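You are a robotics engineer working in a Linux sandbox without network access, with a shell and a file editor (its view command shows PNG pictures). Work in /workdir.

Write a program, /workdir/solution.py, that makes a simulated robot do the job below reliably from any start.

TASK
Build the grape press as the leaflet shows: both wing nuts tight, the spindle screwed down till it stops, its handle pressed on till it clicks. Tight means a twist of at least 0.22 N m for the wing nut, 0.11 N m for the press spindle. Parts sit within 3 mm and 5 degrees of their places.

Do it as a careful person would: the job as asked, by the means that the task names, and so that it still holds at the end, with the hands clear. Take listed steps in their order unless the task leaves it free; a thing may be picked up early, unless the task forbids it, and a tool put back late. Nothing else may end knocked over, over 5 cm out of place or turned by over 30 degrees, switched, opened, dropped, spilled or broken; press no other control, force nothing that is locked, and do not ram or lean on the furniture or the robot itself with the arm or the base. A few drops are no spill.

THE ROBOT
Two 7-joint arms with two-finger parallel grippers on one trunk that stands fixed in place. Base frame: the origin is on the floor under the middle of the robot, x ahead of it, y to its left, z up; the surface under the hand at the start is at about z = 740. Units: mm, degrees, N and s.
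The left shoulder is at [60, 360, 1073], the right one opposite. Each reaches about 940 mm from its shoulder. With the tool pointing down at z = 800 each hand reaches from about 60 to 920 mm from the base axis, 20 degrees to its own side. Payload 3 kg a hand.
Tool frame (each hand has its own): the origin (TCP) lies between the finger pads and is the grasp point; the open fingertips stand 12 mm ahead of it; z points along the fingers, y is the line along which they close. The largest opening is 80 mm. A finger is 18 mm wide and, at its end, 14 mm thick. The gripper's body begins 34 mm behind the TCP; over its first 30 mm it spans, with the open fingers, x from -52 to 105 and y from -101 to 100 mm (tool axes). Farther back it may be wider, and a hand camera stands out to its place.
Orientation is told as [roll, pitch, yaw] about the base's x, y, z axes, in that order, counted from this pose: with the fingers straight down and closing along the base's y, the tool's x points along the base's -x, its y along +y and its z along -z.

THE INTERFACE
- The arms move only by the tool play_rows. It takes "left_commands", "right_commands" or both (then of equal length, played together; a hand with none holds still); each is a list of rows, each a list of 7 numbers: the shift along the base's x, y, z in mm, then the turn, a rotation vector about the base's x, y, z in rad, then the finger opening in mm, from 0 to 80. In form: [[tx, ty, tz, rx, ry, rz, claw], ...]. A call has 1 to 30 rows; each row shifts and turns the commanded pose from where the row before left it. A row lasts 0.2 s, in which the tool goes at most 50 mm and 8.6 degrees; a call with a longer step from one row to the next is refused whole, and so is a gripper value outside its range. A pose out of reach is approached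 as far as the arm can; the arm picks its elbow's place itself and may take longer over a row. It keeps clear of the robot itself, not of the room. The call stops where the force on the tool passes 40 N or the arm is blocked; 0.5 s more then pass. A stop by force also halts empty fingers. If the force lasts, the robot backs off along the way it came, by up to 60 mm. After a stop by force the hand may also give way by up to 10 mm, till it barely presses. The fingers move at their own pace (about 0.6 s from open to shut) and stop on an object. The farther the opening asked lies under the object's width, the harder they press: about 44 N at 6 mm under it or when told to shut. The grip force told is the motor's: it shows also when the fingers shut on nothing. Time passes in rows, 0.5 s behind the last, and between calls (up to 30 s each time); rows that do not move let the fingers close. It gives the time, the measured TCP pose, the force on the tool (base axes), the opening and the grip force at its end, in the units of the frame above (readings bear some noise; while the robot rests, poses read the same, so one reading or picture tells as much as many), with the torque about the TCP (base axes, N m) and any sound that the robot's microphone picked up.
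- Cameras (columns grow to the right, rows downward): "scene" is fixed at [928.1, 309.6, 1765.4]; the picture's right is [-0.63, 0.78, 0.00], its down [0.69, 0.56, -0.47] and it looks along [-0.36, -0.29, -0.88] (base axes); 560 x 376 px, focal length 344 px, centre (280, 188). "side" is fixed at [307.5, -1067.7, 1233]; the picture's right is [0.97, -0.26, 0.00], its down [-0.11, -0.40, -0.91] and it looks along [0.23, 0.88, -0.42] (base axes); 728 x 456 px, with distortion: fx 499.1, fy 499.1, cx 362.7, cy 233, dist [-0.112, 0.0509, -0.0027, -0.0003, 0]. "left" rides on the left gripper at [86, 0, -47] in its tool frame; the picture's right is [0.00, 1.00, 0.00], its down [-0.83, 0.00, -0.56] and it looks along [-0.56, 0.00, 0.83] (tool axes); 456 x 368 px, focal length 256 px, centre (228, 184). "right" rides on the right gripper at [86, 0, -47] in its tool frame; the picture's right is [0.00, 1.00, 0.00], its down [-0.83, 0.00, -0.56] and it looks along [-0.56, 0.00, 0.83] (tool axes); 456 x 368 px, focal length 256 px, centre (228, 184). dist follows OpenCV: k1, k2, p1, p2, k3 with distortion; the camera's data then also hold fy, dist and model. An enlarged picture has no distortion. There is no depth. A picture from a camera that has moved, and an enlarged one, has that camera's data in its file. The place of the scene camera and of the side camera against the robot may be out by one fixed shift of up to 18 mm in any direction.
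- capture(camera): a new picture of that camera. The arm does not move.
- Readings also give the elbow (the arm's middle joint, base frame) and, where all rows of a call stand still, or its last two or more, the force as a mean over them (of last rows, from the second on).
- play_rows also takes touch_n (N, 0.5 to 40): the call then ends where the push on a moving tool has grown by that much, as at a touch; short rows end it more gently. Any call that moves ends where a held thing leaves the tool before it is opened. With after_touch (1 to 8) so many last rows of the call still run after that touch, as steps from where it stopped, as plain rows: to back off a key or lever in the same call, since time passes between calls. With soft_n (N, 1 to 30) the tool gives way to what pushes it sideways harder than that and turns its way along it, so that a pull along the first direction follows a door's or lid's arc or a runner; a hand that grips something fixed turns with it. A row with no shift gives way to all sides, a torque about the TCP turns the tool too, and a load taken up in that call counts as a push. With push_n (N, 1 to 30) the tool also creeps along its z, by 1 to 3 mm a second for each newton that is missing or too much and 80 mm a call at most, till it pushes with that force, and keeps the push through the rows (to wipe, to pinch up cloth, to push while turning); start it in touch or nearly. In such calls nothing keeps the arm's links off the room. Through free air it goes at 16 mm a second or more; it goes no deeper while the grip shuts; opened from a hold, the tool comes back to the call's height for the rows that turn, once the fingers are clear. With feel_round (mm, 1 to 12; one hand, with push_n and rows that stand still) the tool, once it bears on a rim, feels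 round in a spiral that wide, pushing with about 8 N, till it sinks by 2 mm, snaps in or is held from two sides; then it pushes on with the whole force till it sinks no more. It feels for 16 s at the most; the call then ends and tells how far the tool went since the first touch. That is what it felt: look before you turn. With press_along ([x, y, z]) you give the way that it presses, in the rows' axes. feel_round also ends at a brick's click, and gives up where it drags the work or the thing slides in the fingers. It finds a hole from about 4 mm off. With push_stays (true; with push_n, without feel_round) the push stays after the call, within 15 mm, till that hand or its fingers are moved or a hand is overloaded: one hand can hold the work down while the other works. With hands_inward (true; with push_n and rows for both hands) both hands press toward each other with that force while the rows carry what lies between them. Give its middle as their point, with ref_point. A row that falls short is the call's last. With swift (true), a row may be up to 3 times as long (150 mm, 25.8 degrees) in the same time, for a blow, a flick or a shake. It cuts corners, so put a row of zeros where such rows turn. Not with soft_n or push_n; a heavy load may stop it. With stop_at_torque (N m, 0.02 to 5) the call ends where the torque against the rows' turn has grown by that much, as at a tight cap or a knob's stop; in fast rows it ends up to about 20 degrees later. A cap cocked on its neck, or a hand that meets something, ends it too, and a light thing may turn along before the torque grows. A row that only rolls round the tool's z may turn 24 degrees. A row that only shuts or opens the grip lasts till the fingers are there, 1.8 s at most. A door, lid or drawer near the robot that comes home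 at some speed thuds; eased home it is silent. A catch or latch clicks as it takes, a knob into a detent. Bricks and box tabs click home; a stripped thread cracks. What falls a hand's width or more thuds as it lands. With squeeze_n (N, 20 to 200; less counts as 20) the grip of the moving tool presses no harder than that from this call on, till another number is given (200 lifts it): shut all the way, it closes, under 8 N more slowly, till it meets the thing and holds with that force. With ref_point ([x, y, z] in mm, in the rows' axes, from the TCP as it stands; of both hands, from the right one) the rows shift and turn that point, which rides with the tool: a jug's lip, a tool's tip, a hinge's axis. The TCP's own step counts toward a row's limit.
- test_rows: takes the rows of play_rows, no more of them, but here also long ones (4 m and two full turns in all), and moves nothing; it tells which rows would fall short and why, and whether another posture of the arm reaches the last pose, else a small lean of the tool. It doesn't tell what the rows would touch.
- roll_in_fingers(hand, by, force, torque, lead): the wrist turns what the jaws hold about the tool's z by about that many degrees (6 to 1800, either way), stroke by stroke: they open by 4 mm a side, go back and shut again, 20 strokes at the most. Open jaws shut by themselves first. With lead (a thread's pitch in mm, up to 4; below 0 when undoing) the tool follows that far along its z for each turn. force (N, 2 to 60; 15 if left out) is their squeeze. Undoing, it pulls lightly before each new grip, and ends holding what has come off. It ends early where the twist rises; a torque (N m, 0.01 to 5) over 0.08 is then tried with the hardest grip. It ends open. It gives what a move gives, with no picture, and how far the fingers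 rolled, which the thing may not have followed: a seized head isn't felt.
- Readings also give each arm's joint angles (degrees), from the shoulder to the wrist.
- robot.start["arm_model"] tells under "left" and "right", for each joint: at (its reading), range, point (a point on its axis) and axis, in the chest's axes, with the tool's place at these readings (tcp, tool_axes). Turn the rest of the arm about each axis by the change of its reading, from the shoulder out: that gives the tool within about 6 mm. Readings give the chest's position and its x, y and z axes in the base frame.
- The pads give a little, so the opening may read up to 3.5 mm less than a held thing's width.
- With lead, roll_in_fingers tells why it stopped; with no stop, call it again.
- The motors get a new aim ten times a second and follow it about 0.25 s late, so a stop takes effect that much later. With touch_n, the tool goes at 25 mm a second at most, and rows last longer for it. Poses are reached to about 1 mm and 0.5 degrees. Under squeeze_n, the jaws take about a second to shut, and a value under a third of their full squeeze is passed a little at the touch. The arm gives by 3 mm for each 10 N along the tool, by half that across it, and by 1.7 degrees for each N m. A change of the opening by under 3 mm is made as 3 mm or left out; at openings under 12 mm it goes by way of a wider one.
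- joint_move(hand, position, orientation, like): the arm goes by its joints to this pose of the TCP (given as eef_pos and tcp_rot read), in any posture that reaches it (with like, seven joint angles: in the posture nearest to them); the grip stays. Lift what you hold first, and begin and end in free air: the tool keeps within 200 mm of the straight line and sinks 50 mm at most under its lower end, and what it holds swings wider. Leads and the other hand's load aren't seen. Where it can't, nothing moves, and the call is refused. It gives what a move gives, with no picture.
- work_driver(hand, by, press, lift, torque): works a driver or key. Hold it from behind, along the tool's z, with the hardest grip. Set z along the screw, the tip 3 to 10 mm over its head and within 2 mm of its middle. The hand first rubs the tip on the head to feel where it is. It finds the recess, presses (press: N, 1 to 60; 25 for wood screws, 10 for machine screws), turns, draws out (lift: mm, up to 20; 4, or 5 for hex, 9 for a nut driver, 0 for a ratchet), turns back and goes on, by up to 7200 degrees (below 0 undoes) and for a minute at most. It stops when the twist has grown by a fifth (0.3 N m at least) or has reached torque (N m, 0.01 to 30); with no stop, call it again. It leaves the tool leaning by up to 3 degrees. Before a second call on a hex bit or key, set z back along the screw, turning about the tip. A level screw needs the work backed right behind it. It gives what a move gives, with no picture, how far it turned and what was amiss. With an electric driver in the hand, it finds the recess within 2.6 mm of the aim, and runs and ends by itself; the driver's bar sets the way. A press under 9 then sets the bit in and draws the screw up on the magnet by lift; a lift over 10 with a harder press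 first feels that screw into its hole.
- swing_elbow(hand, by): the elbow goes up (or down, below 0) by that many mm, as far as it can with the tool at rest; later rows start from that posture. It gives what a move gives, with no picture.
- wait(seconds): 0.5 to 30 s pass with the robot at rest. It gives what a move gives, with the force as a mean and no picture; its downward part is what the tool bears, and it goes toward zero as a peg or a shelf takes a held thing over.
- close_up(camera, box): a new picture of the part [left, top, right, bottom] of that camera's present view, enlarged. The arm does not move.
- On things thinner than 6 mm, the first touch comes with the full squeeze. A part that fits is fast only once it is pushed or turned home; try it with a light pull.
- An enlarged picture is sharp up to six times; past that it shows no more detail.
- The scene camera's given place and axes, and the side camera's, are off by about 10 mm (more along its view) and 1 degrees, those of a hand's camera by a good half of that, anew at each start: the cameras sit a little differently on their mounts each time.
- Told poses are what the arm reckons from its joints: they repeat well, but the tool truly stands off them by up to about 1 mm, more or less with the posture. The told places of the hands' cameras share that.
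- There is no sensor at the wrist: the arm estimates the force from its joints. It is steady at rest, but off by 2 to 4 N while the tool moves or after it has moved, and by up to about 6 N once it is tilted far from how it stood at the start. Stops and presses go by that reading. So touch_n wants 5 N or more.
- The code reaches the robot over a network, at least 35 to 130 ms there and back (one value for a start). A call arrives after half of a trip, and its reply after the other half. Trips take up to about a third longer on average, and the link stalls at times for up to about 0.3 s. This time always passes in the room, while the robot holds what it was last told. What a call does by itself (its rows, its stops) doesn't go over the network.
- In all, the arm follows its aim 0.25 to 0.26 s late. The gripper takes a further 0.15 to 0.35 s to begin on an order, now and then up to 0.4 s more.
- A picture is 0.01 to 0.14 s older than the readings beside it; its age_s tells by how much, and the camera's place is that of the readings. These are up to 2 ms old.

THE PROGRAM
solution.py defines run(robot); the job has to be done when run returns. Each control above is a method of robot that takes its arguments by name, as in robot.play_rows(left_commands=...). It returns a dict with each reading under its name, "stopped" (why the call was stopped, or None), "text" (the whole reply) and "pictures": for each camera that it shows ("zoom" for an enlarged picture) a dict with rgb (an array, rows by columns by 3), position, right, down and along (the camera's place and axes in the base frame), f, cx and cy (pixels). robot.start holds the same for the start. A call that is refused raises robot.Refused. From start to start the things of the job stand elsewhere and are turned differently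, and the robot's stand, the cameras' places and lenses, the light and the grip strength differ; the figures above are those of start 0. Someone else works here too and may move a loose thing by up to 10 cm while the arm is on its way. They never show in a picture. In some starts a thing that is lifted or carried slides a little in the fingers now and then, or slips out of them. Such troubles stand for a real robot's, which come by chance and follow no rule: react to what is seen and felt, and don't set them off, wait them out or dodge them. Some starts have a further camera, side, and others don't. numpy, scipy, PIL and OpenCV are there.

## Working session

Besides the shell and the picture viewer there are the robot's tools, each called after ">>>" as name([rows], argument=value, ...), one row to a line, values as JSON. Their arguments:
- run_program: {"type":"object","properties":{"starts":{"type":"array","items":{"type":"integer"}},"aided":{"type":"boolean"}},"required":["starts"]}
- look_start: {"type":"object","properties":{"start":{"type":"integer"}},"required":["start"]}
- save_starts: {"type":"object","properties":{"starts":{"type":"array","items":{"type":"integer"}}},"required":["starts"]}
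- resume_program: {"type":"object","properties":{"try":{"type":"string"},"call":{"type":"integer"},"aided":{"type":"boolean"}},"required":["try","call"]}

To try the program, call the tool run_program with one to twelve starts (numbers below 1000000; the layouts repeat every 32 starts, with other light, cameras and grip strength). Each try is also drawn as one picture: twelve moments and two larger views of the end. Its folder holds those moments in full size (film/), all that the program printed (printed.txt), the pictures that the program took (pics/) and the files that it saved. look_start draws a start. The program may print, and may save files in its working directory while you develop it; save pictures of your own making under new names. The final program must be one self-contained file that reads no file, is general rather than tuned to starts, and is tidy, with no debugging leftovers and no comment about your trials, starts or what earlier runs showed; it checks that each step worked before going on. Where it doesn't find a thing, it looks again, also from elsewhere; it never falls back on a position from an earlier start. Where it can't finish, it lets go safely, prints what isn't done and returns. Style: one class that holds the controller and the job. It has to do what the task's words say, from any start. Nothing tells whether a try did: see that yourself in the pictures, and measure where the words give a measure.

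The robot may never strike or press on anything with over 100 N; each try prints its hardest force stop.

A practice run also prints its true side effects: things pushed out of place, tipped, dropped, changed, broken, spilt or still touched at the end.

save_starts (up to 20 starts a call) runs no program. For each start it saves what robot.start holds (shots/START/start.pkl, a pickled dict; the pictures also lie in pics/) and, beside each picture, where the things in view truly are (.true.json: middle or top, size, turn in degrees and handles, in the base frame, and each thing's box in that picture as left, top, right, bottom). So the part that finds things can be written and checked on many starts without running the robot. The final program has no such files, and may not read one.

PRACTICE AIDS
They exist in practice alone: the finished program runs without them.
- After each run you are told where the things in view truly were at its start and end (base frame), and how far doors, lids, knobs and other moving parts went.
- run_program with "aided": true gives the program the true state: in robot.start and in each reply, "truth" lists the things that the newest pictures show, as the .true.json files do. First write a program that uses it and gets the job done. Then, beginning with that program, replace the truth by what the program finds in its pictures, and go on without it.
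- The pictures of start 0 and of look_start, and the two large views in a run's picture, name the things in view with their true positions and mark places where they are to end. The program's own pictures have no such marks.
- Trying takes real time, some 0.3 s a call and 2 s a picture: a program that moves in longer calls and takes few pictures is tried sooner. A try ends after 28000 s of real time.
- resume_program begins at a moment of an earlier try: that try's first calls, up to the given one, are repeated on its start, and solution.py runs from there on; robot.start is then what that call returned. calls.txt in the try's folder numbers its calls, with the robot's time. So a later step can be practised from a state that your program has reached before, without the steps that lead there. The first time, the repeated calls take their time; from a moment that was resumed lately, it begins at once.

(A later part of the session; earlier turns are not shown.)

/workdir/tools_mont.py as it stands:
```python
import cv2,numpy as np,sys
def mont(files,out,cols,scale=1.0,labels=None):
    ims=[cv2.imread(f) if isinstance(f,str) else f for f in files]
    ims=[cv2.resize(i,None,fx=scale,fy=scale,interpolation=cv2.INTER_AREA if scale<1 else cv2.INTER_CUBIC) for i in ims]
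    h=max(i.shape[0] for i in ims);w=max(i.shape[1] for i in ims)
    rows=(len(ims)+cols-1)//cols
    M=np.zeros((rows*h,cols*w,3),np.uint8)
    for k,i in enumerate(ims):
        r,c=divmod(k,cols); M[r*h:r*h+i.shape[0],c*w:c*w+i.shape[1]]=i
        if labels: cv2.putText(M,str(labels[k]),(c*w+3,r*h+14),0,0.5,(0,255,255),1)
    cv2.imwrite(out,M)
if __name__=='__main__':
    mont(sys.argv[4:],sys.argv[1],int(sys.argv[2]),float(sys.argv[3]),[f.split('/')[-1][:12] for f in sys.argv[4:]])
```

>>> run_program(starts=[12,14,15,17,18,19,22,25,26,27,28,30])

```text
start 12: the program ran to its end; ended at 117 s after 155 calls; force stops 0; side effects: none; picture: runs/011_start12/film.png
truly, at the start (base frame, mm): oak stave middle [487.0, 290.0, 787.0], turned 162.0 degrees; oak stave middle [430.0, 104.0, 787.0], turned 140.0 degrees; oak stave middle [406.0, 162.0, 787.0], turned 107.0 degrees; oak stave middle [483.0, -210.0, 787.0], turned -7.0 degrees; oak stave middle [763.0, 89.0, 787.0], turned -138.0 degrees; oak stave middle [532.0, -4.0, 787.0], turned 3.0 degrees; oak stave middle [464.0, 248.0, 787.0], turned 169.0 degrees; oak stave middle [695.0, 42.0, 747.0], turned 93.0 degrees; wooden ram middle [470.0, -105.0, 781.0], turned 104.0 degrees; iron hoop middle [747.0, -326.0, 748.0], turned 15.0 degrees; spacer sleeve middle [733.0, -616.0, 758.0], turned 57.0 degrees; spacer sleeve middle [694.0, -497.0, 758.0], turned 78.0 degrees; oak crossbeam middle [382.0, -381.0, 752.0], turned -91.0 degrees; wing nut middle [525.0, -343.0, 750.0], turned 94.0 degrees; wing nut middle [452.0, -507.0, 750.0], turned -177.0 degrees; press spindle middle [732.0, -398.0, 758.0], turned -92.0 degrees
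truly, at the end (base frame, mm): oak stave middle [487.0, 290.0, 787.0], turned 162.0 degrees; oak stave middle [430.0, 104.0, 787.0], turned 140.0 degrees; oak stave middle [406.0, 162.0, 787.0], turned 107.0 degrees; oak stave middle [483.0, -210.0, 787.0], turned -7.0 degrees; oak stave middle [763.0, 89.0, 787.0], turned -138.0 degrees; oak stave middle [532.0, -4.0, 787.0], turned 3.0 degrees; oak stave middle [464.0, 248.0, 787.0], turned 169.0 degrees; oak stave middle [695.0, 42.0, 747.0], turned 93.0 degrees; wooden ram middle [470.0, -105.0, 781.0], turned 104.0 degrees; iron hoop middle [747.0, -326.0, 748.0], turned 15.0 degrees; spacer sleeve middle [733.0, -616.0, 758.0], turned 57.0 degrees; spacer sleeve middle [694.0, -497.0, 758.0], turned 78.0 degrees; oak crossbeam middle [382.0, -381.0, 752.0], turned -91.0 degrees; wing nut middle [525.0, -343.0, 750.0], turned 94.0 degrees; wing nut middle [452.0, -507.0, 750.0], turned -177.0 degrees; press spindle middle [732.0, -398.0, 758.0], turned -92.0 degrees
base [ 586. -154.  797.] 0.8779147
clock 117.2 real 140 21:16:22

start 14: the program ran to its end; ended at 120 s after 155 calls; force stops 0; side effects: none; picture: runs/011_start14/film.png
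truly, at the start (base frame, mm): oak stave middle [399.0, 427.0, 787.0], turned -58.0 degrees; oak stave middle [616.0, 375.0, 752.0], turned -61.0 degrees; oak stave middle [676.0, 40.0, 787.0], turned 87.0 degrees; oak stave middle [502.0, 368.0, 799.0], turned 28.0 degrees; oak stave middle [677.0, 257.0, 787.0], turned -115.0 degrees; oak stave middle [364.0, 177.0, 787.0], turned -85.0 degrees; oak stave middle [723.0, 136.0, 787.0], turned 132.0 degrees; oak stave middle [548.0, 499.0, 787.0], turned 37.0 degrees; wooden ram middle [683.0, 405.0, 781.0], turned 53.0 degrees; iron hoop middle [739.0, -162.0, 748.0], turned -36.0 degrees; spacer sleeve middle [459.0, 144.0, 758.0], turned -35.0 degrees; spacer sleeve middle [688.0, -352.0, 758.0], turned -131.0 degrees; oak crossbeam middle [438.0, -319.0, 752.0], turned -93.0 degrees; wing nut middle [562.0, -94.0, 750.0], turned -89.0 degrees; wing nut middle [504.0, -227.0, 750.0], turned -158.0 degrees; press spindle middle [603.0, -405.0, 751.0], turned -124.0 degrees
truly, at the end (base frame, mm): oak stave middle [399.0, 427.0, 787.0], turned -58.0 degrees; oak stave middle [616.0, 375.0, 752.0], turned -61.0 degrees; oak stave middle [676.0, 40.0, 787.0], turned 87.0 degrees; oak stave middle [502.0, 368.0, 799.0], turned 28.0 degrees; oak stave middle [677.0, 257.0, 787.0], turned -115.0 degrees; oak stave middle [364.0, 177.0, 787.0], turned -85.0 degrees; oak stave middle [723.0, 136.0, 787.0], turned 132.0 degrees; oak stave middle [548.0, 499.0, 787.0], turned 37.0 degrees; wooden ram middle [683.0, 405.0, 781.0], turned 53.0 degrees; iron hoop middle [739.0, -162.0, 748.0], turned -36.0 degrees; spacer sleeve middle [459.0, 144.0, 758.0], turned -35.0 degrees; spacer sleeve middle [688.0, -352.0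, 758.0], turned -131.0 degrees; oak crossbeam middle [438.0, -319.0, 752.0], turned -93.0 degrees; wing nut middle [562.0, -94.0, 750.0], turned -89.0 degrees; wing nut middle [504.0, -227.0, 750.0], turned -158.0 degrees; press spindle middle [603.0, -405.0, 751.0], turned -124.0 degrees
base [598.  50. 797.] 0.8842828
clock 120.1 real 141 21:16:23

start 15: the program ran to its end; ended at 112 s after 155 calls; force stops 0; side effects: none; picture: runs/011_start15/film.png
truly, at the start (base frame, mm): oak stave middle [427.0, 40.0, 787.0], turned 137.0 degrees; oak stave middle [326.0, 83.0, 787.0], turned 87.0 degrees; oak stave middle [655.0, 42.0, 787.0], turned 95.0 degrees; oak stave middle [679.0, -45.0, 787.0], turned 109.0 degrees; oak stave middle [700.0, 117.0, 787.0], turned 151.0 degrees; oak stave middle [306.0, -40.0, 787.0], turned 93.0 degrees; oak stave middle [567.0, 328.0, 787.0], turned 102.0 degrees; oak stave middle [576.0, 197.0, 787.0], turned -159.0 degrees; wooden ram middle [609.0, 118.0, 781.0], turned -93.0 degrees; iron hoop middle [736.0, -301.0, 748.0], turned 38.0 degrees; spacer sleeve middle [360.0, -404.0, 758.0], turned -162.0 degrees; spacer sleeve middle [343.0, -125.0, 758.0], turned -89.0 degrees; oak crossbeam middle [410.0, -210.0, 752.0], turned 88.0 degrees; wing nut middle [337.0, -255.0, 750.0], turned -166.0 degrees; wing nut middle [436.0, -524.0, 750.0], turned -45.0 degrees; press spindle middle [802.0, -276.0, 759.0], turned 110.0 degrees
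truly, at the end (base frame, mm): oak stave middle [427.0, 40.0, 787.0], turned 137.0 degrees; oak stave middle [326.0, 83.0, 787.0], turned 87.0 degrees; oak stave middle [655.0, 42.0, 787.0], turned 95.0 degrees; oak stave middle [679.0, -45.0, 787.0], turned 109.0 degrees; oak stave middle [700.0, 117.0, 787.0], turned 151.0 degrees; oak stave middle [306.0, -40.0, 787.0], turned 93.0 degrees; oak stave middle [567.0, 328.0, 787.0], turned 102.0 degrees; oak stave middle [576.0, 197.0, 787.0], turned -159.0 degrees; wooden ram middle [609.0, 118.0, 781.0], turned -93.0 degrees; iron hoop middle [736.0, -301.0, 748.0], turned 38.0 degrees; spacer sleeve middle [360.0, -404.0, 758.0], turned -162.0 degrees; spacer sleeve middle [343.0, -125.0, 758.0], turned -89.0 degrees; oak crossbeam middle [410.0, -210.0, 752.0], turned 88.0 degrees; wing nut middle [337.0, -255.0, 750.0], turned -166.0 degrees; wing nut middle [436.0, -524.0, 750.0], turned -45.0 degrees; press spindle middle [802.0, -276.0, 759.0], turned 110.0 degrees
base [ 542. -102.  797.] 0.68540215
clock 111.8 real 133 21:16:32

start 17: the program ran to its end; ended at 123 s after 155 calls; force stops 0; side effects: none; picture: runs/011_start17/film.png
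truly, at the start (base frame, mm): oak stave middle [298.0, 175.0, 787.0], turned -173.0 degrees; oak stave middle [224.0, 232.0, 787.0], turned -91.0 degrees; oak stave middle [309.0, 44.0, 787.0], turned 13.0 degrees; oak stave middle [290.0, 124.0, 787.0], turned 99.0 degrees; oak stave middle [503.0, 326.0, 787.0], turned -81.0 degrees; oak stave middle [278.0, 308.0, 787.0], turned 61.0 degrees; oak stave middle [503.0, 401.0, 787.0], turned 102.0 degrees; oak stave middle [263.0, 435.0, 747.0], turned -88.0 degrees; wooden ram middle [562.0, 105.0, 781.0], turned 104.0 degrees; iron hoop middle [602.0, -56.0, 748.0], turned 73.0 degrees; spacer sleeve middle [470.0, -65.0, 758.0], turned 139.0 degrees; spacer sleeve middle [423.0, -129.0, 758.0], turned 44.0 degrees; oak crossbeam middle [258.0, -139.0, 752.0], turned -85.0 degrees; wing nut middle [427.0, -192.0, 750.0], turned 172.0 degrees; wing nut middle [360.0, -48.0, 750.0], turned 88.0 degrees; press spindle middle [403.0, -425.0, 751.0], turned -79.0 degrees
truly, at the end (base frame, mm): oak stave middle [298.0, 175.0, 787.0], turned -173.0 degrees; oak stave middle [224.0, 232.0, 787.0], turned -91.0 degrees; oak stave middle [309.0, 44.0, 787.0], turned 13.0 degrees; oak stave middle [290.0, 124.0, 787.0], turned 99.0 degrees; oak stave middle [503.0, 326.0, 787.0], turned -81.0 degrees; oak stave middle [278.0, 308.0, 787.0], turned 61.0 degrees; oak stave middle [503.0, 401.0, 787.0], turned 102.0 degrees; oak stave middle [263.0, 435.0, 747.0], turned -88.0 degrees; wooden ram middle [562.0, 105.0, 781.0], turned 104.0 degrees; iron hoop middle [602.0, -56.0, 748.0], turned 73.0 degrees; spacer sleeve middle [470.0, -65.0, 758.0], turned 139.0 degrees; spacer sleeve middle [423.0, -129.0, 758.0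], turned 44.0 degrees; oak crossbeam middle [258.0, -139.0, 752.0], turned -85.0 degrees; wing nut middle [427.0, -192.0, 750.0], turned 172.0 degrees; wing nut middle [360.0, -48.0, 750.0], turned 88.0 degrees; press spindle middle [403.0, -425.0, 751.0], turned -79.0 degrees
base [442. 102. 797.] 0.6583349
clock 122.9 real 148 21:16:44

start 18: the program ran to its end; ended at 112 s after 155 calls; force stops 0; side effects: none; picture: runs/011_start18/film.png
truly, at the start (base frame, mm): oak stave middle [338.0, 136.0, 787.0], turned -114.0 degrees; oak stave middle [656.0, 18.0, 787.0], turned 151.0 degrees; oak stave middle [315.0, 4.0, 787.0], turned 5.0 degrees; oak stave middle [438.0, 351.0, 787.0], turned -43.0 degrees; oak stave middle [325.0, 64.0, 787.0], turned -74.0 degrees; oak stave middle [654.0, 223.0, 787.0], turned -12.0 degrees; oak stave middle [645.0, 97.0, 787.0], turned -173.0 degrees; oak stave middle [433.0, 217.0, 799.0], turned -170.0 degrees; wooden ram middle [663.0, -61.0, 781.0], turned 75.0 degrees; iron hoop middle [695.0, -318.0, 748.0], turned 15.0 degrees; spacer sleeve middle [485.0, -320.0, 758.0], turned 43.0 degrees; spacer sleeve middle [492.0, -399.0, 758.0], turned 32.0 degrees; oak crossbeam middle [359.0, -368.0, 752.0], turned -87.0 degrees; wing nut middle [411.0, -125.0, 750.0], turned -119.0 degrees; wing nut middle [384.0, -193.0, 750.0], turned 122.0 degrees; press spindle middle [655.0, -301.0, 759.0], turned 7.0 degrees
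truly, at the end (base frame, mm): oak stave middle [338.0, 136.0, 787.0], turned -114.0 degrees; oak stave middle [656.0, 18.0, 787.0], turned 151.0 degrees; oak stave middle [315.0, 4.0, 787.0], turned 5.0 degrees; oak stave middle [438.0, 351.0, 787.0], turned -43.0 degrees; oak stave middle [325.0, 64.0, 787.0], turned -74.0 degrees; oak stave middle [654.0, 223.0, 787.0], turned -12.0 degrees; oak stave middle [645.0, 97.0, 787.0], turned -173.0 degrees; oak stave middle [433.0, 217.0, 799.0], turned -170.0 degrees; wooden ram middle [663.0, -61.0, 781.0], turned 75.0 degrees; iron hoop middle [695.0, -318.0, 748.0], turned 15.0 degrees; spacer sleeve middle [485.0, -320.0, 758.0], turned 43.0 degrees; spacer sleeve middle [492.0, -399.0, 758.0], turned 32.0 degrees; oak crossbeam middle [359.0, -368.0, 752.0], turned -87.0 degrees; wing nut middle [411.0, -125.0, 750.0], turned -119.0 degrees; wing nut middle [384.0, -193.0, 750.0], turned 122.0 degrees; press spindle middle [655.0, -301.0, 759.0], turned 7.0 degrees
base [ 542. -110.  797.] 0.7276213
clock 111.5 real 134 21:16:32

start 19: the program ran to its end; ended at 128 s after 155 calls; force stops 0; side effects: none; picture: runs/011_start19/film.png
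truly, at the start (base frame, mm): oak stave middle [359.0, 199.0, 787.0], turned 127.0 degrees; oak stave middle [261.0, 276.0, 787.0], turned -117.0 degrees; oak stave middle [658.0, 215.0, 787.0], turned 45.0 degrees; oak stave middle [582.0, 381.0, 787.0], turned -112.0 degrees; oak stave middle [555.0, 209.0, 787.0], turned 120.0 degrees; oak stave middle [590.0, 55.0, 787.0], turned -83.0 degrees; oak stave middle [495.0, 272.0, 787.0], turned 99.0 degrees; oak stave middle [380.0, -36.0, 787.0], turned 133.0 degrees; wooden ram middle [579.0, 295.0, 781.0], turned -84.0 degrees; iron hoop middle [721.0, -107.0, 748.0], turned -122.0 degrees; spacer sleeve middle [316.0, 114.0, 758.0], turned 51.0 degrees; spacer sleeve middle [275.0, -95.0, 758.0], turned -143.0 degrees; oak crossbeam middle [350.0, -326.0, 752.0], turned 79.0 degrees; wing nut middle [312.0, -166.0, 750.0], turned 95.0 degrees; wing nut middle [306.0, -7.0, 750.0], turned -91.0 degrees; press spindle middle [673.0, -121.0, 761.0], turned 65.0 degrees
truly, at the end (base frame, mm): oak stave middle [359.0, 199.0, 787.0], turned 127.0 degrees; oak stave middle [261.0, 276.0, 787.0], turned -117.0 degrees; oak stave middle [658.0, 215.0, 787.0], turned 45.0 degrees; oak stave middle [582.0, 381.0, 787.0], turned -112.0 degrees; oak stave middle [555.0, 209.0, 787.0], turned 120.0 degrees; oak stave middle [590.0, 55.0, 787.0], turned -83.0 degrees; oak stave middle [495.0, 272.0, 787.0], turned 99.0 degrees; oak stave middle [380.0, -36.0, 787.0], turned 133.0 degrees; wooden ram middle [579.0, 295.0, 781.0], turned -84.0 degrees; iron hoop middle [721.0, -107.0, 748.0], turned -122.0 degrees; spacer sleeve middle [316.0, 114.0, 758.0], turned 51.0 degrees; spacer sleeve middle [275.0, -95.0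, 758.0], turned -143.0 degrees; oak crossbeam middle [350.0, -326.0, 752.0], turned 79.0 degrees; wing nut middle [312.0, -166.0, 750.0], turned 95.0 degrees; wing nut middle [306.0, -7.0, 750.0], turned -91.0 degrees; press spindle middle [673.0, -121.0, 761.0], turned 65.0 degrees
base [494.  54. 797.] 0.54272246
clock 128.1 real 136 21:17:08

start 22: the program ran to its end; ended at 125 s after 155 calls; force stops 0; side effects: none; picture: runs/011_start22/film.png
truly, at the start (base frame, mm): oak stave middle [462.0, 329.0, 787.0], turned 143.0 degrees; oak stave middle [655.0, 373.0, 787.0], turned 80.0 degrees; oak stave middle [729.0, 392.0, 787.0], turned -25.0 degrees; oak stave middle [485.0, -14.0, 787.0], turned 5.0 degrees; oak stave middle [611.0, 540.0, 787.0], turned 39.0 degrees; oak stave middle [479.0, 525.0, 787.0], turned -161.0 degrees; oak stave middle [430.0, 447.0, 747.0], turned 76.0 degrees; oak stave middle [491.0, 214.0, 787.0], turned -131.0 degrees; wooden ram middle [749.0, 96.0, 781.0], turned 68.0 degrees; iron hoop middle [701.0, -124.0, 748.0], turned 3.0 degrees; spacer sleeve middle [524.0, 80.0, 758.0], turned 140.0 degrees; spacer sleeve middle [530.0, -3.0, 758.0], turned 179.0 degrees; oak crossbeam middle [481.0, -222.0, 752.0], turned -110.0 degrees; wing nut middle [452.0, 123.0, 750.0], turned 0.0 degrees; wing nut middle [856.0, -8.0, 750.0], turned 102.0 degrees; press spindle middle [697.0, -166.0, 760.0], turned 88.0 degrees
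truly, at the end (base frame, mm): oak stave middle [462.0, 329.0, 787.0], turned 143.0 degrees; oak stave middle [655.0, 373.0, 787.0], turned 80.0 degrees; oak stave middle [729.0, 392.0, 787.0], turned -25.0 degrees; oak stave middle [485.0, -14.0, 787.0], turned 5.0 degrees; oak stave middle [611.0, 540.0, 787.0], turned 39.0 degrees; oak stave middle [479.0, 525.0, 787.0], turned -161.0 degrees; oak stave middle [430.0, 447.0, 747.0], turned 76.0 degrees; oak stave middle [491.0, 214.0, 787.0], turned -131.0 degrees; wooden ram middle [749.0, 96.0, 781.0], turned 68.0 degrees; iron hoop middle [701.0, -124.0, 748.0], turned 3.0 degrees; spacer sleeve middle [524.0, 80.0, 758.0], turned 140.0 degrees; spacer sleeve middle [530.0, -3.0, 758.0], turned 179.0 degrees; oak crossbeam middle [481.0, -222.0, 752.0], turned -110.0 degrees; wing nut middle [452.0, 123.0, 750.0], turned 0.0 degrees; wing nut middle [856.0, -8.0, 750.0], turned 102.0 degrees; press spindle middle [697.0, -166.0, 760.0], turned 88.0 degrees
base [638. 106. 797.] 0.9703734
clock 124.8 real 133 21:17:03

start 25: the program ran to its end; ended at 115 s after 155 calls; force stops 0; side effects: none; picture: runs/011_start25/film.png
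truly, at the start (base frame, mm): oak stave middle [628.0, 386.0, 787.0], turned 62.0 degrees; oak stave middle [682.0, 176.0, 787.0], turned -115.0 degrees; oak stave middle [367.0, 222.0, 787.0], turned 94.0 degrees; oak stave middle [765.0, 189.0, 787.0], turned -124.0 degrees; oak stave middle [685.0, 388.0, 787.0], turned -3.0 degrees; oak stave middle [431.0, 191.0, 787.0], turned -74.0 degrees; oak stave middle [378.0, 163.0, 787.0], turned 43.0 degrees; oak stave middle [415.0, 324.0, 787.0], turned 90.0 degrees; wooden ram middle [459.0, 101.0, 781.0], turned -106.0 degrees; iron hoop middle [650.0, -185.0, 748.0], turned -1.0 degrees; spacer sleeve middle [475.0, -39.0, 758.0], turned 149.0 degrees; spacer sleeve middle [496.0, 8.0, 758.0], turned -10.0 degrees; oak crossbeam middle [475.0, -349.0, 752.0], turned 62.0 degrees; wing nut middle [728.0, 20.0, 750.0], turned 22.0 degrees; wing nut middle [832.0, -44.0, 750.0], turned -59.0 degrees; press spindle middle [636.0, -193.0, 751.0], turned 66.0 degrees
truly, at the end (base frame, mm): oak stave middle [628.0, 386.0, 787.0], turned 62.0 degrees; oak stave middle [682.0, 176.0, 787.0], turned -115.0 degrees; oak stave middle [367.0, 222.0, 787.0], turned 94.0 degrees; oak stave middle [765.0, 189.0, 787.0], turned -124.0 degrees; oak stave middle [685.0, 388.0, 787.0], turned -3.0 degrees; oak stave middle [431.0, 191.0, 787.0], turned -74.0 degrees; oak stave middle [378.0, 163.0, 787.0], turned 43.0 degrees; oak stave middle [415.0, 324.0, 787.0], turned 90.0 degrees; wooden ram middle [459.0, 101.0, 781.0], turned -106.0 degrees; iron hoop middle [650.0, -185.0, 748.0], turned -1.0 degrees; spacer sleeve middle [475.0, -39.0, 758.0], turned 149.0 degrees; spacer sleeve middle [496.0, 8.0, 758.0],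 turned -10.0 degrees; oak crossbeam middle [475.0, -349.0, 752.0], turned 62.0 degrees; wing nut middle [728.0, 20.0, 750.0], turned 22.0 degrees; wing nut middle [832.0, -44.0, 750.0], turned -59.0 degrees; press spindle middle [636.0, -193.0, 751.0], turned 66.0 degrees
base [594.  54. 797.] 0.87295175
clock 114.6 real 136 21:16:18

start 26: the program ran to its end; ended at 122 s after 155 calls; force stops 0; side effects: none; picture: runs/011_start26/film.png
truly, at the start (base frame, mm): oak stave middle [393.0, 212.0, 787.0], turned 80.0 degrees; oak stave middle [663.0, 213.0, 787.0], turned -104.0 degrees; oak stave middle [579.0, 350.0, 787.0], turned -100.0 degrees; oak stave middle [713.0, 250.0, 787.0], turned -107.0 degrees; oak stave middle [478.0, 58.0, 747.0], turned 3.0 degrees; oak stave middle [744.0, 42.0, 787.0], turned 86.0 degrees; oak stave middle [508.0, 275.0, 799.0], turned 85.0 degrees; oak stave middle [619.0, 114.0, 787.0], turned 155.0 degrees; wooden ram middle [686.0, 376.0, 781.0], turned 94.0 degrees; iron hoop middle [726.0, -221.0, 748.0], turned 30.0 degrees; spacer sleeve middle [364.0, -316.0, 758.0], turned -9.0 degrees; spacer sleeve middle [470.0, -168.0, 758.0], turned 63.0 degrees; oak crossbeam middle [424.0, -347.0, 752.0], turned -97.0 degrees; wing nut middle [546.0, -486.0, 750.0], turned -18.0 degrees; wing nut middle [555.0, -349.0, 750.0], turned -75.0 degrees; press spindle middle [824.0, -199.0, 754.0], turned -50.0 degrees
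truly, at the end (base frame, mm): oak stave middle [393.0, 212.0, 787.0], turned 80.0 degrees; oak stave middle [663.0, 213.0, 787.0], turned -104.0 degrees; oak stave middle [579.0, 350.0, 787.0], turned -100.0 degrees; oak stave middle [713.0, 250.0, 787.0], turned -107.0 degrees; oak stave middle [478.0, 58.0, 747.0], turned 3.0 degrees; oak stave middle [744.0, 42.0, 787.0], turned 86.0 degrees; oak stave middle [508.0, 275.0, 799.0], turned 85.0 degrees; oak stave middle [619.0, 114.0, 787.0], turned 155.0 degrees; wooden ram middle [686.0, 376.0, 781.0], turned 94.0 degrees; iron hoop middle [726.0, -221.0, 748.0], turned 30.0 degrees; spacer sleeve middle [364.0, -316.0, 758.0], turned -9.0 degrees; spacer sleeve middle [470.0, -168.0, 758.0], turned 63.0 degrees; oak crossbeam middle [424.0, -347.0, 752.0], turned -97.0 degrees; wing nut middle [546.0, -486.0, 750.0], turned -18.0 degrees; wing nut middle [555.0, -349.0, 750.0], turned -75.0 degrees; press spindle middle [824.0, -199.0, 754.0], turned -50.0 degrees
base [590. -50. 797.] 0.79929805
clock 121.8 real 135 21:17:07

start 27: the program ran to its end; ended at 117 s after 155 calls; force stops 0; side effects: none; picture: runs/011_start27/film.png
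truly, at the start (base frame, mm): oak stave middle [391.0, 249.0, 787.0], turned -174.0 degrees; oak stave middle [765.0, 330.0, 787.0], turned -163.0 degrees; oak stave middle [563.0, 231.0, 787.0], turned 179.0 degrees; oak stave middle [691.0, 133.0, 787.0], turned -153.0 degrees; oak stave middle [369.0, 387.0, 747.0], turned -77.0 degrees; oak stave middle [488.0, 225.0, 787.0], turned -86.0 degrees; oak stave middle [512.0, 436.0, 799.0], turned 69.0 degrees; oak stave middle [417.0, 498.0, 787.0], turned 150.0 degrees; wooden ram middle [658.0, 361.0, 781.0], turned 95.0 degrees; iron hoop middle [704.0, -123.0, 748.0], turned -68.0 degrees; spacer sleeve middle [691.0, 58.0, 758.0], turned 65.0 degrees; spacer sleeve middle [442.0, 27.0, 758.0], turned -157.0 degrees; oak crossbeam middle [429.0, -160.0, 752.0], turned 96.0 degrees; wing nut middle [758.0, 86.0, 750.0], turned 180.0 degrees; wing nut middle [424.0, 177.0, 750.0], turned -129.0 degrees; press spindle middle [769.0, -335.0, 751.0], turned -3.0 degrees
truly, at the end (base frame, mm): oak stave middle [391.0, 249.0, 787.0], turned -174.0 degrees; oak stave middle [765.0, 330.0, 787.0], turned -163.0 degrees; oak stave middle [563.0, 231.0, 787.0], turned 179.0 degrees; oak stave middle [691.0, 133.0, 787.0], turned -153.0 degrees; oak stave middle [369.0, 387.0, 747.0], turned -77.0 degrees; oak stave middle [488.0, 225.0, 787.0], turned -86.0 degrees; oak stave middle [512.0, 436.0, 799.0], turned 69.0 degrees; oak stave middle [417.0, 498.0, 787.0], turned 150.0 degrees; wooden ram middle [658.0, 361.0, 781.0], turned 95.0 degrees; iron hoop middle [704.0, -123.0, 748.0], turned -68.0 degrees; spacer sleeve middle [691.0, 58.0, 758.0], turned 65.0 degrees; spacer sleeve middle [442.0, 27.0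, 758.0], turned -157.0 degrees; oak crossbeam middle [429.0, -160.0, 752.0], turned 96.0 degrees; wing nut middle [758.0, 86.0, 750.0], turned 180.0 degrees; wing nut middle [424.0, 177.0, 750.0], turned -129.0 degrees; press spindle middle [769.0, -335.0, 751.0], turned -3.0 degrees
base [586. 106. 797.] 0.9194389
clock 116.5 real 128 21:17:02

start 28: the program ran to its end; ended at 117 s after 155 calls; force stops 0; side effects: none; picture: runs/011_start28/film.png
truly, at the start (base frame, mm): oak stave middle [487.0, 344.0, 787.0], turned -112.0 degrees; oak stave middle [437.0, 367.0, 787.0], turned -31.0 degrees; oak stave middle [542.0, 427.0, 787.0], turned 40.0 degrees; oak stave middle [653.0, 336.0, 787.0], turned 127.0 degrees; oak stave middle [689.0, 273.0, 787.0], turned 140.0 degrees; oak stave middle [821.0, 92.0, 787.0], turned 169.0 degrees; oak stave middle [755.0, 138.0, 787.0], turned -65.0 degrees; oak stave middle [537.0, 137.0, 787.0], turned 135.0 degrees; wooden ram middle [794.0, -72.0, 781.0], turned 38.0 degrees; iron hoop middle [727.0, -254.0, 748.0], turned -96.0 degrees; spacer sleeve middle [736.0, -463.0, 758.0], turned -126.0 degrees; spacer sleeve middle [568.0, -229.0, 758.0], turned -124.0 degrees; oak crossbeam middle [468.0, -270.0, 752.0], turned -94.0 degrees; wing nut middle [473.0, -13.0, 750.0], turned -157.0 degrees; wing nut middle [419.0, -70.0, 750.0], turned -67.0 degrees; press spindle middle [446.0, -72.0, 756.0], turned 66.0 degrees
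truly, at the end (base frame, mm): oak stave middle [487.0, 344.0, 787.0], turned -112.0 degrees; oak stave middle [437.0, 367.0, 787.0], turned -31.0 degrees; oak stave middle [542.0, 427.0, 787.0], turned 40.0 degrees; oak stave middle [653.0, 336.0, 787.0], turned 127.0 degrees; oak stave middle [689.0, 273.0, 787.0], turned 140.0 degrees; oak stave middle [821.0, 92.0, 787.0], turned 169.0 degrees; oak stave middle [755.0, 138.0, 787.0], turned -65.0 degrees; oak stave middle [537.0, 137.0, 787.0], turned 135.0 degrees; wooden ram middle [794.0, -72.0, 781.0], turned 38.0 degrees; iron hoop middle [727.0, -254.0, 748.0], turned -96.0 degrees; spacer sleeve middle [736.0, -463.0, 758.0], turned -126.0 degrees; spacer sleeve middle [568.0, -229.0, 758.0], turned -124.0 degrees; oak crossbeam middle [468.0, -270.0, 752.0], turned -94.0 degrees; wing nut middle [473.0, -13.0, 750.0], turned -157.0 degrees; wing nut middle [419.0, -70.0, 750.0], turned -67.0 degrees; press spindle middle [446.0, -72.0, 756.0], turned 66.0 degrees
base [642.   2. 797.] 0.91581804
clock 117.1 real 134 21:16:35

start 30: the program ran to its end; ended at 117 s after 155 calls; force stops 0; side effects: none; picture: runs/011_start30/film.png
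truly, at the start (base frame, mm): oak stave middle [657.0, 164.0, 787.0], turned -87.0 degrees; oak stave middle [447.0, 167.0, 787.0], turned -37.0 degrees; oak stave middle [517.0, 30.0, 787.0], turned 144.0 degrees; oak stave middle [473.0, 4.0, 787.0], turned 55.0 degrees; oak stave middle [751.0, 112.0, 787.0], turned 174.0 degrees; oak stave middle [541.0, 211.0, 799.0], turned 112.0 degrees; oak stave middle [678.0, 345.0, 787.0], turned -117.0 degrees; oak stave middle [587.0, 434.0, 787.0], turned 70.0 degrees; wooden ram middle [746.0, 209.0, 781.0], turned 168.0 degrees; iron hoop middle [657.0, -176.0, 748.0], turned -79.0 degrees; spacer sleeve middle [492.0, -90.0, 758.0], turned 84.0 degrees; spacer sleeve middle [795.0, 2.0, 758.0], turned 7.0 degrees; oak crossbeam middle [456.0, -250.0, 752.0], turned -88.0 degrees; wing nut middle [689.0, -483.0, 750.0], turned -14.0 degrees; wing nut middle [695.0, -295.0, 750.0], turned 77.0 degrees; press spindle middle [785.0, -254.0, 751.0], turned -20.0 degrees
truly, at the end (base frame, mm): oak stave middle [657.0, 164.0, 787.0], turned -87.0 degrees; oak stave middle [447.0, 167.0, 787.0], turned -37.0 degrees; oak stave middle [517.0, 30.0, 787.0], turned 144.0 degrees; oak stave middle [473.0, 4.0, 787.0], turned 55.0 degrees; oak stave middle [751.0, 112.0, 787.0], turned 174.0 degrees; oak stave middle [541.0, 211.0, 799.0], turned 112.0 degrees; oak stave middle [678.0, 345.0, 787.0], turned -117.0 degrees; oak stave middle [587.0, 434.0, 787.0], turned 70.0 degrees; wooden ram middle [746.0, 209.0, 781.0], turned 168.0 degrees; iron hoop middle [657.0, -176.0, 748.0], turned -79.0 degrees; spacer sleeve middle [492.0, -90.0, 758.0], turned 84.0 degrees; spacer sleeve middle [795.0, 2.0, 758.0], turned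 7.0 degrees; oak crossbeam middle [456.0, -250.0, 752.0], turned -88.0 degrees; wing nut middle [689.0, -483.0, 750.0], turned -14.0 degrees; wing nut middle [695.0, -295.0, 750.0], turned 77.0 degrees; press spindle middle [785.0, -254.0, 751.0], turned -20.0 degrees
base [638.   2. 797.] 0.9312967
clock 116.7 real 136 21:16:18
```

```bash
cd /workdir; ls; wc -l src/*.py dev.py solution.py tmp/*.py
```

```text
__pycache__
data
dev.py
lib.py
pics
press.py
runs
shots
solution.py
src
start0
tmp
tools_mont.py
  164 src/a_geom.py
   84 src/b_shapes.py
  236 src/c_vision.py
  258 src/d_detect.py
  135 src/e_arm.py
   87 src/g_robot.py
   32 dev.py
   45 solution.py
   29 tmp/cal1.py
   27 tmp/cal2.py
   13 tmp/col.py
   19 tmp/det.py
   14 tmp/load7.py
   26 tmp/loadS.py
   13 tmp/m1.py
   16 tmp/reach.py
   25 tmp/rel.py
   79 tmp/shapefit.py
   18 tmp/t1.py
   18 tmp/t2.py
   26 tmp/t3.py
   17 tmp/t4.py
   18 tmp/t5.py
    4 tmp/v1.py
 1403 total
```

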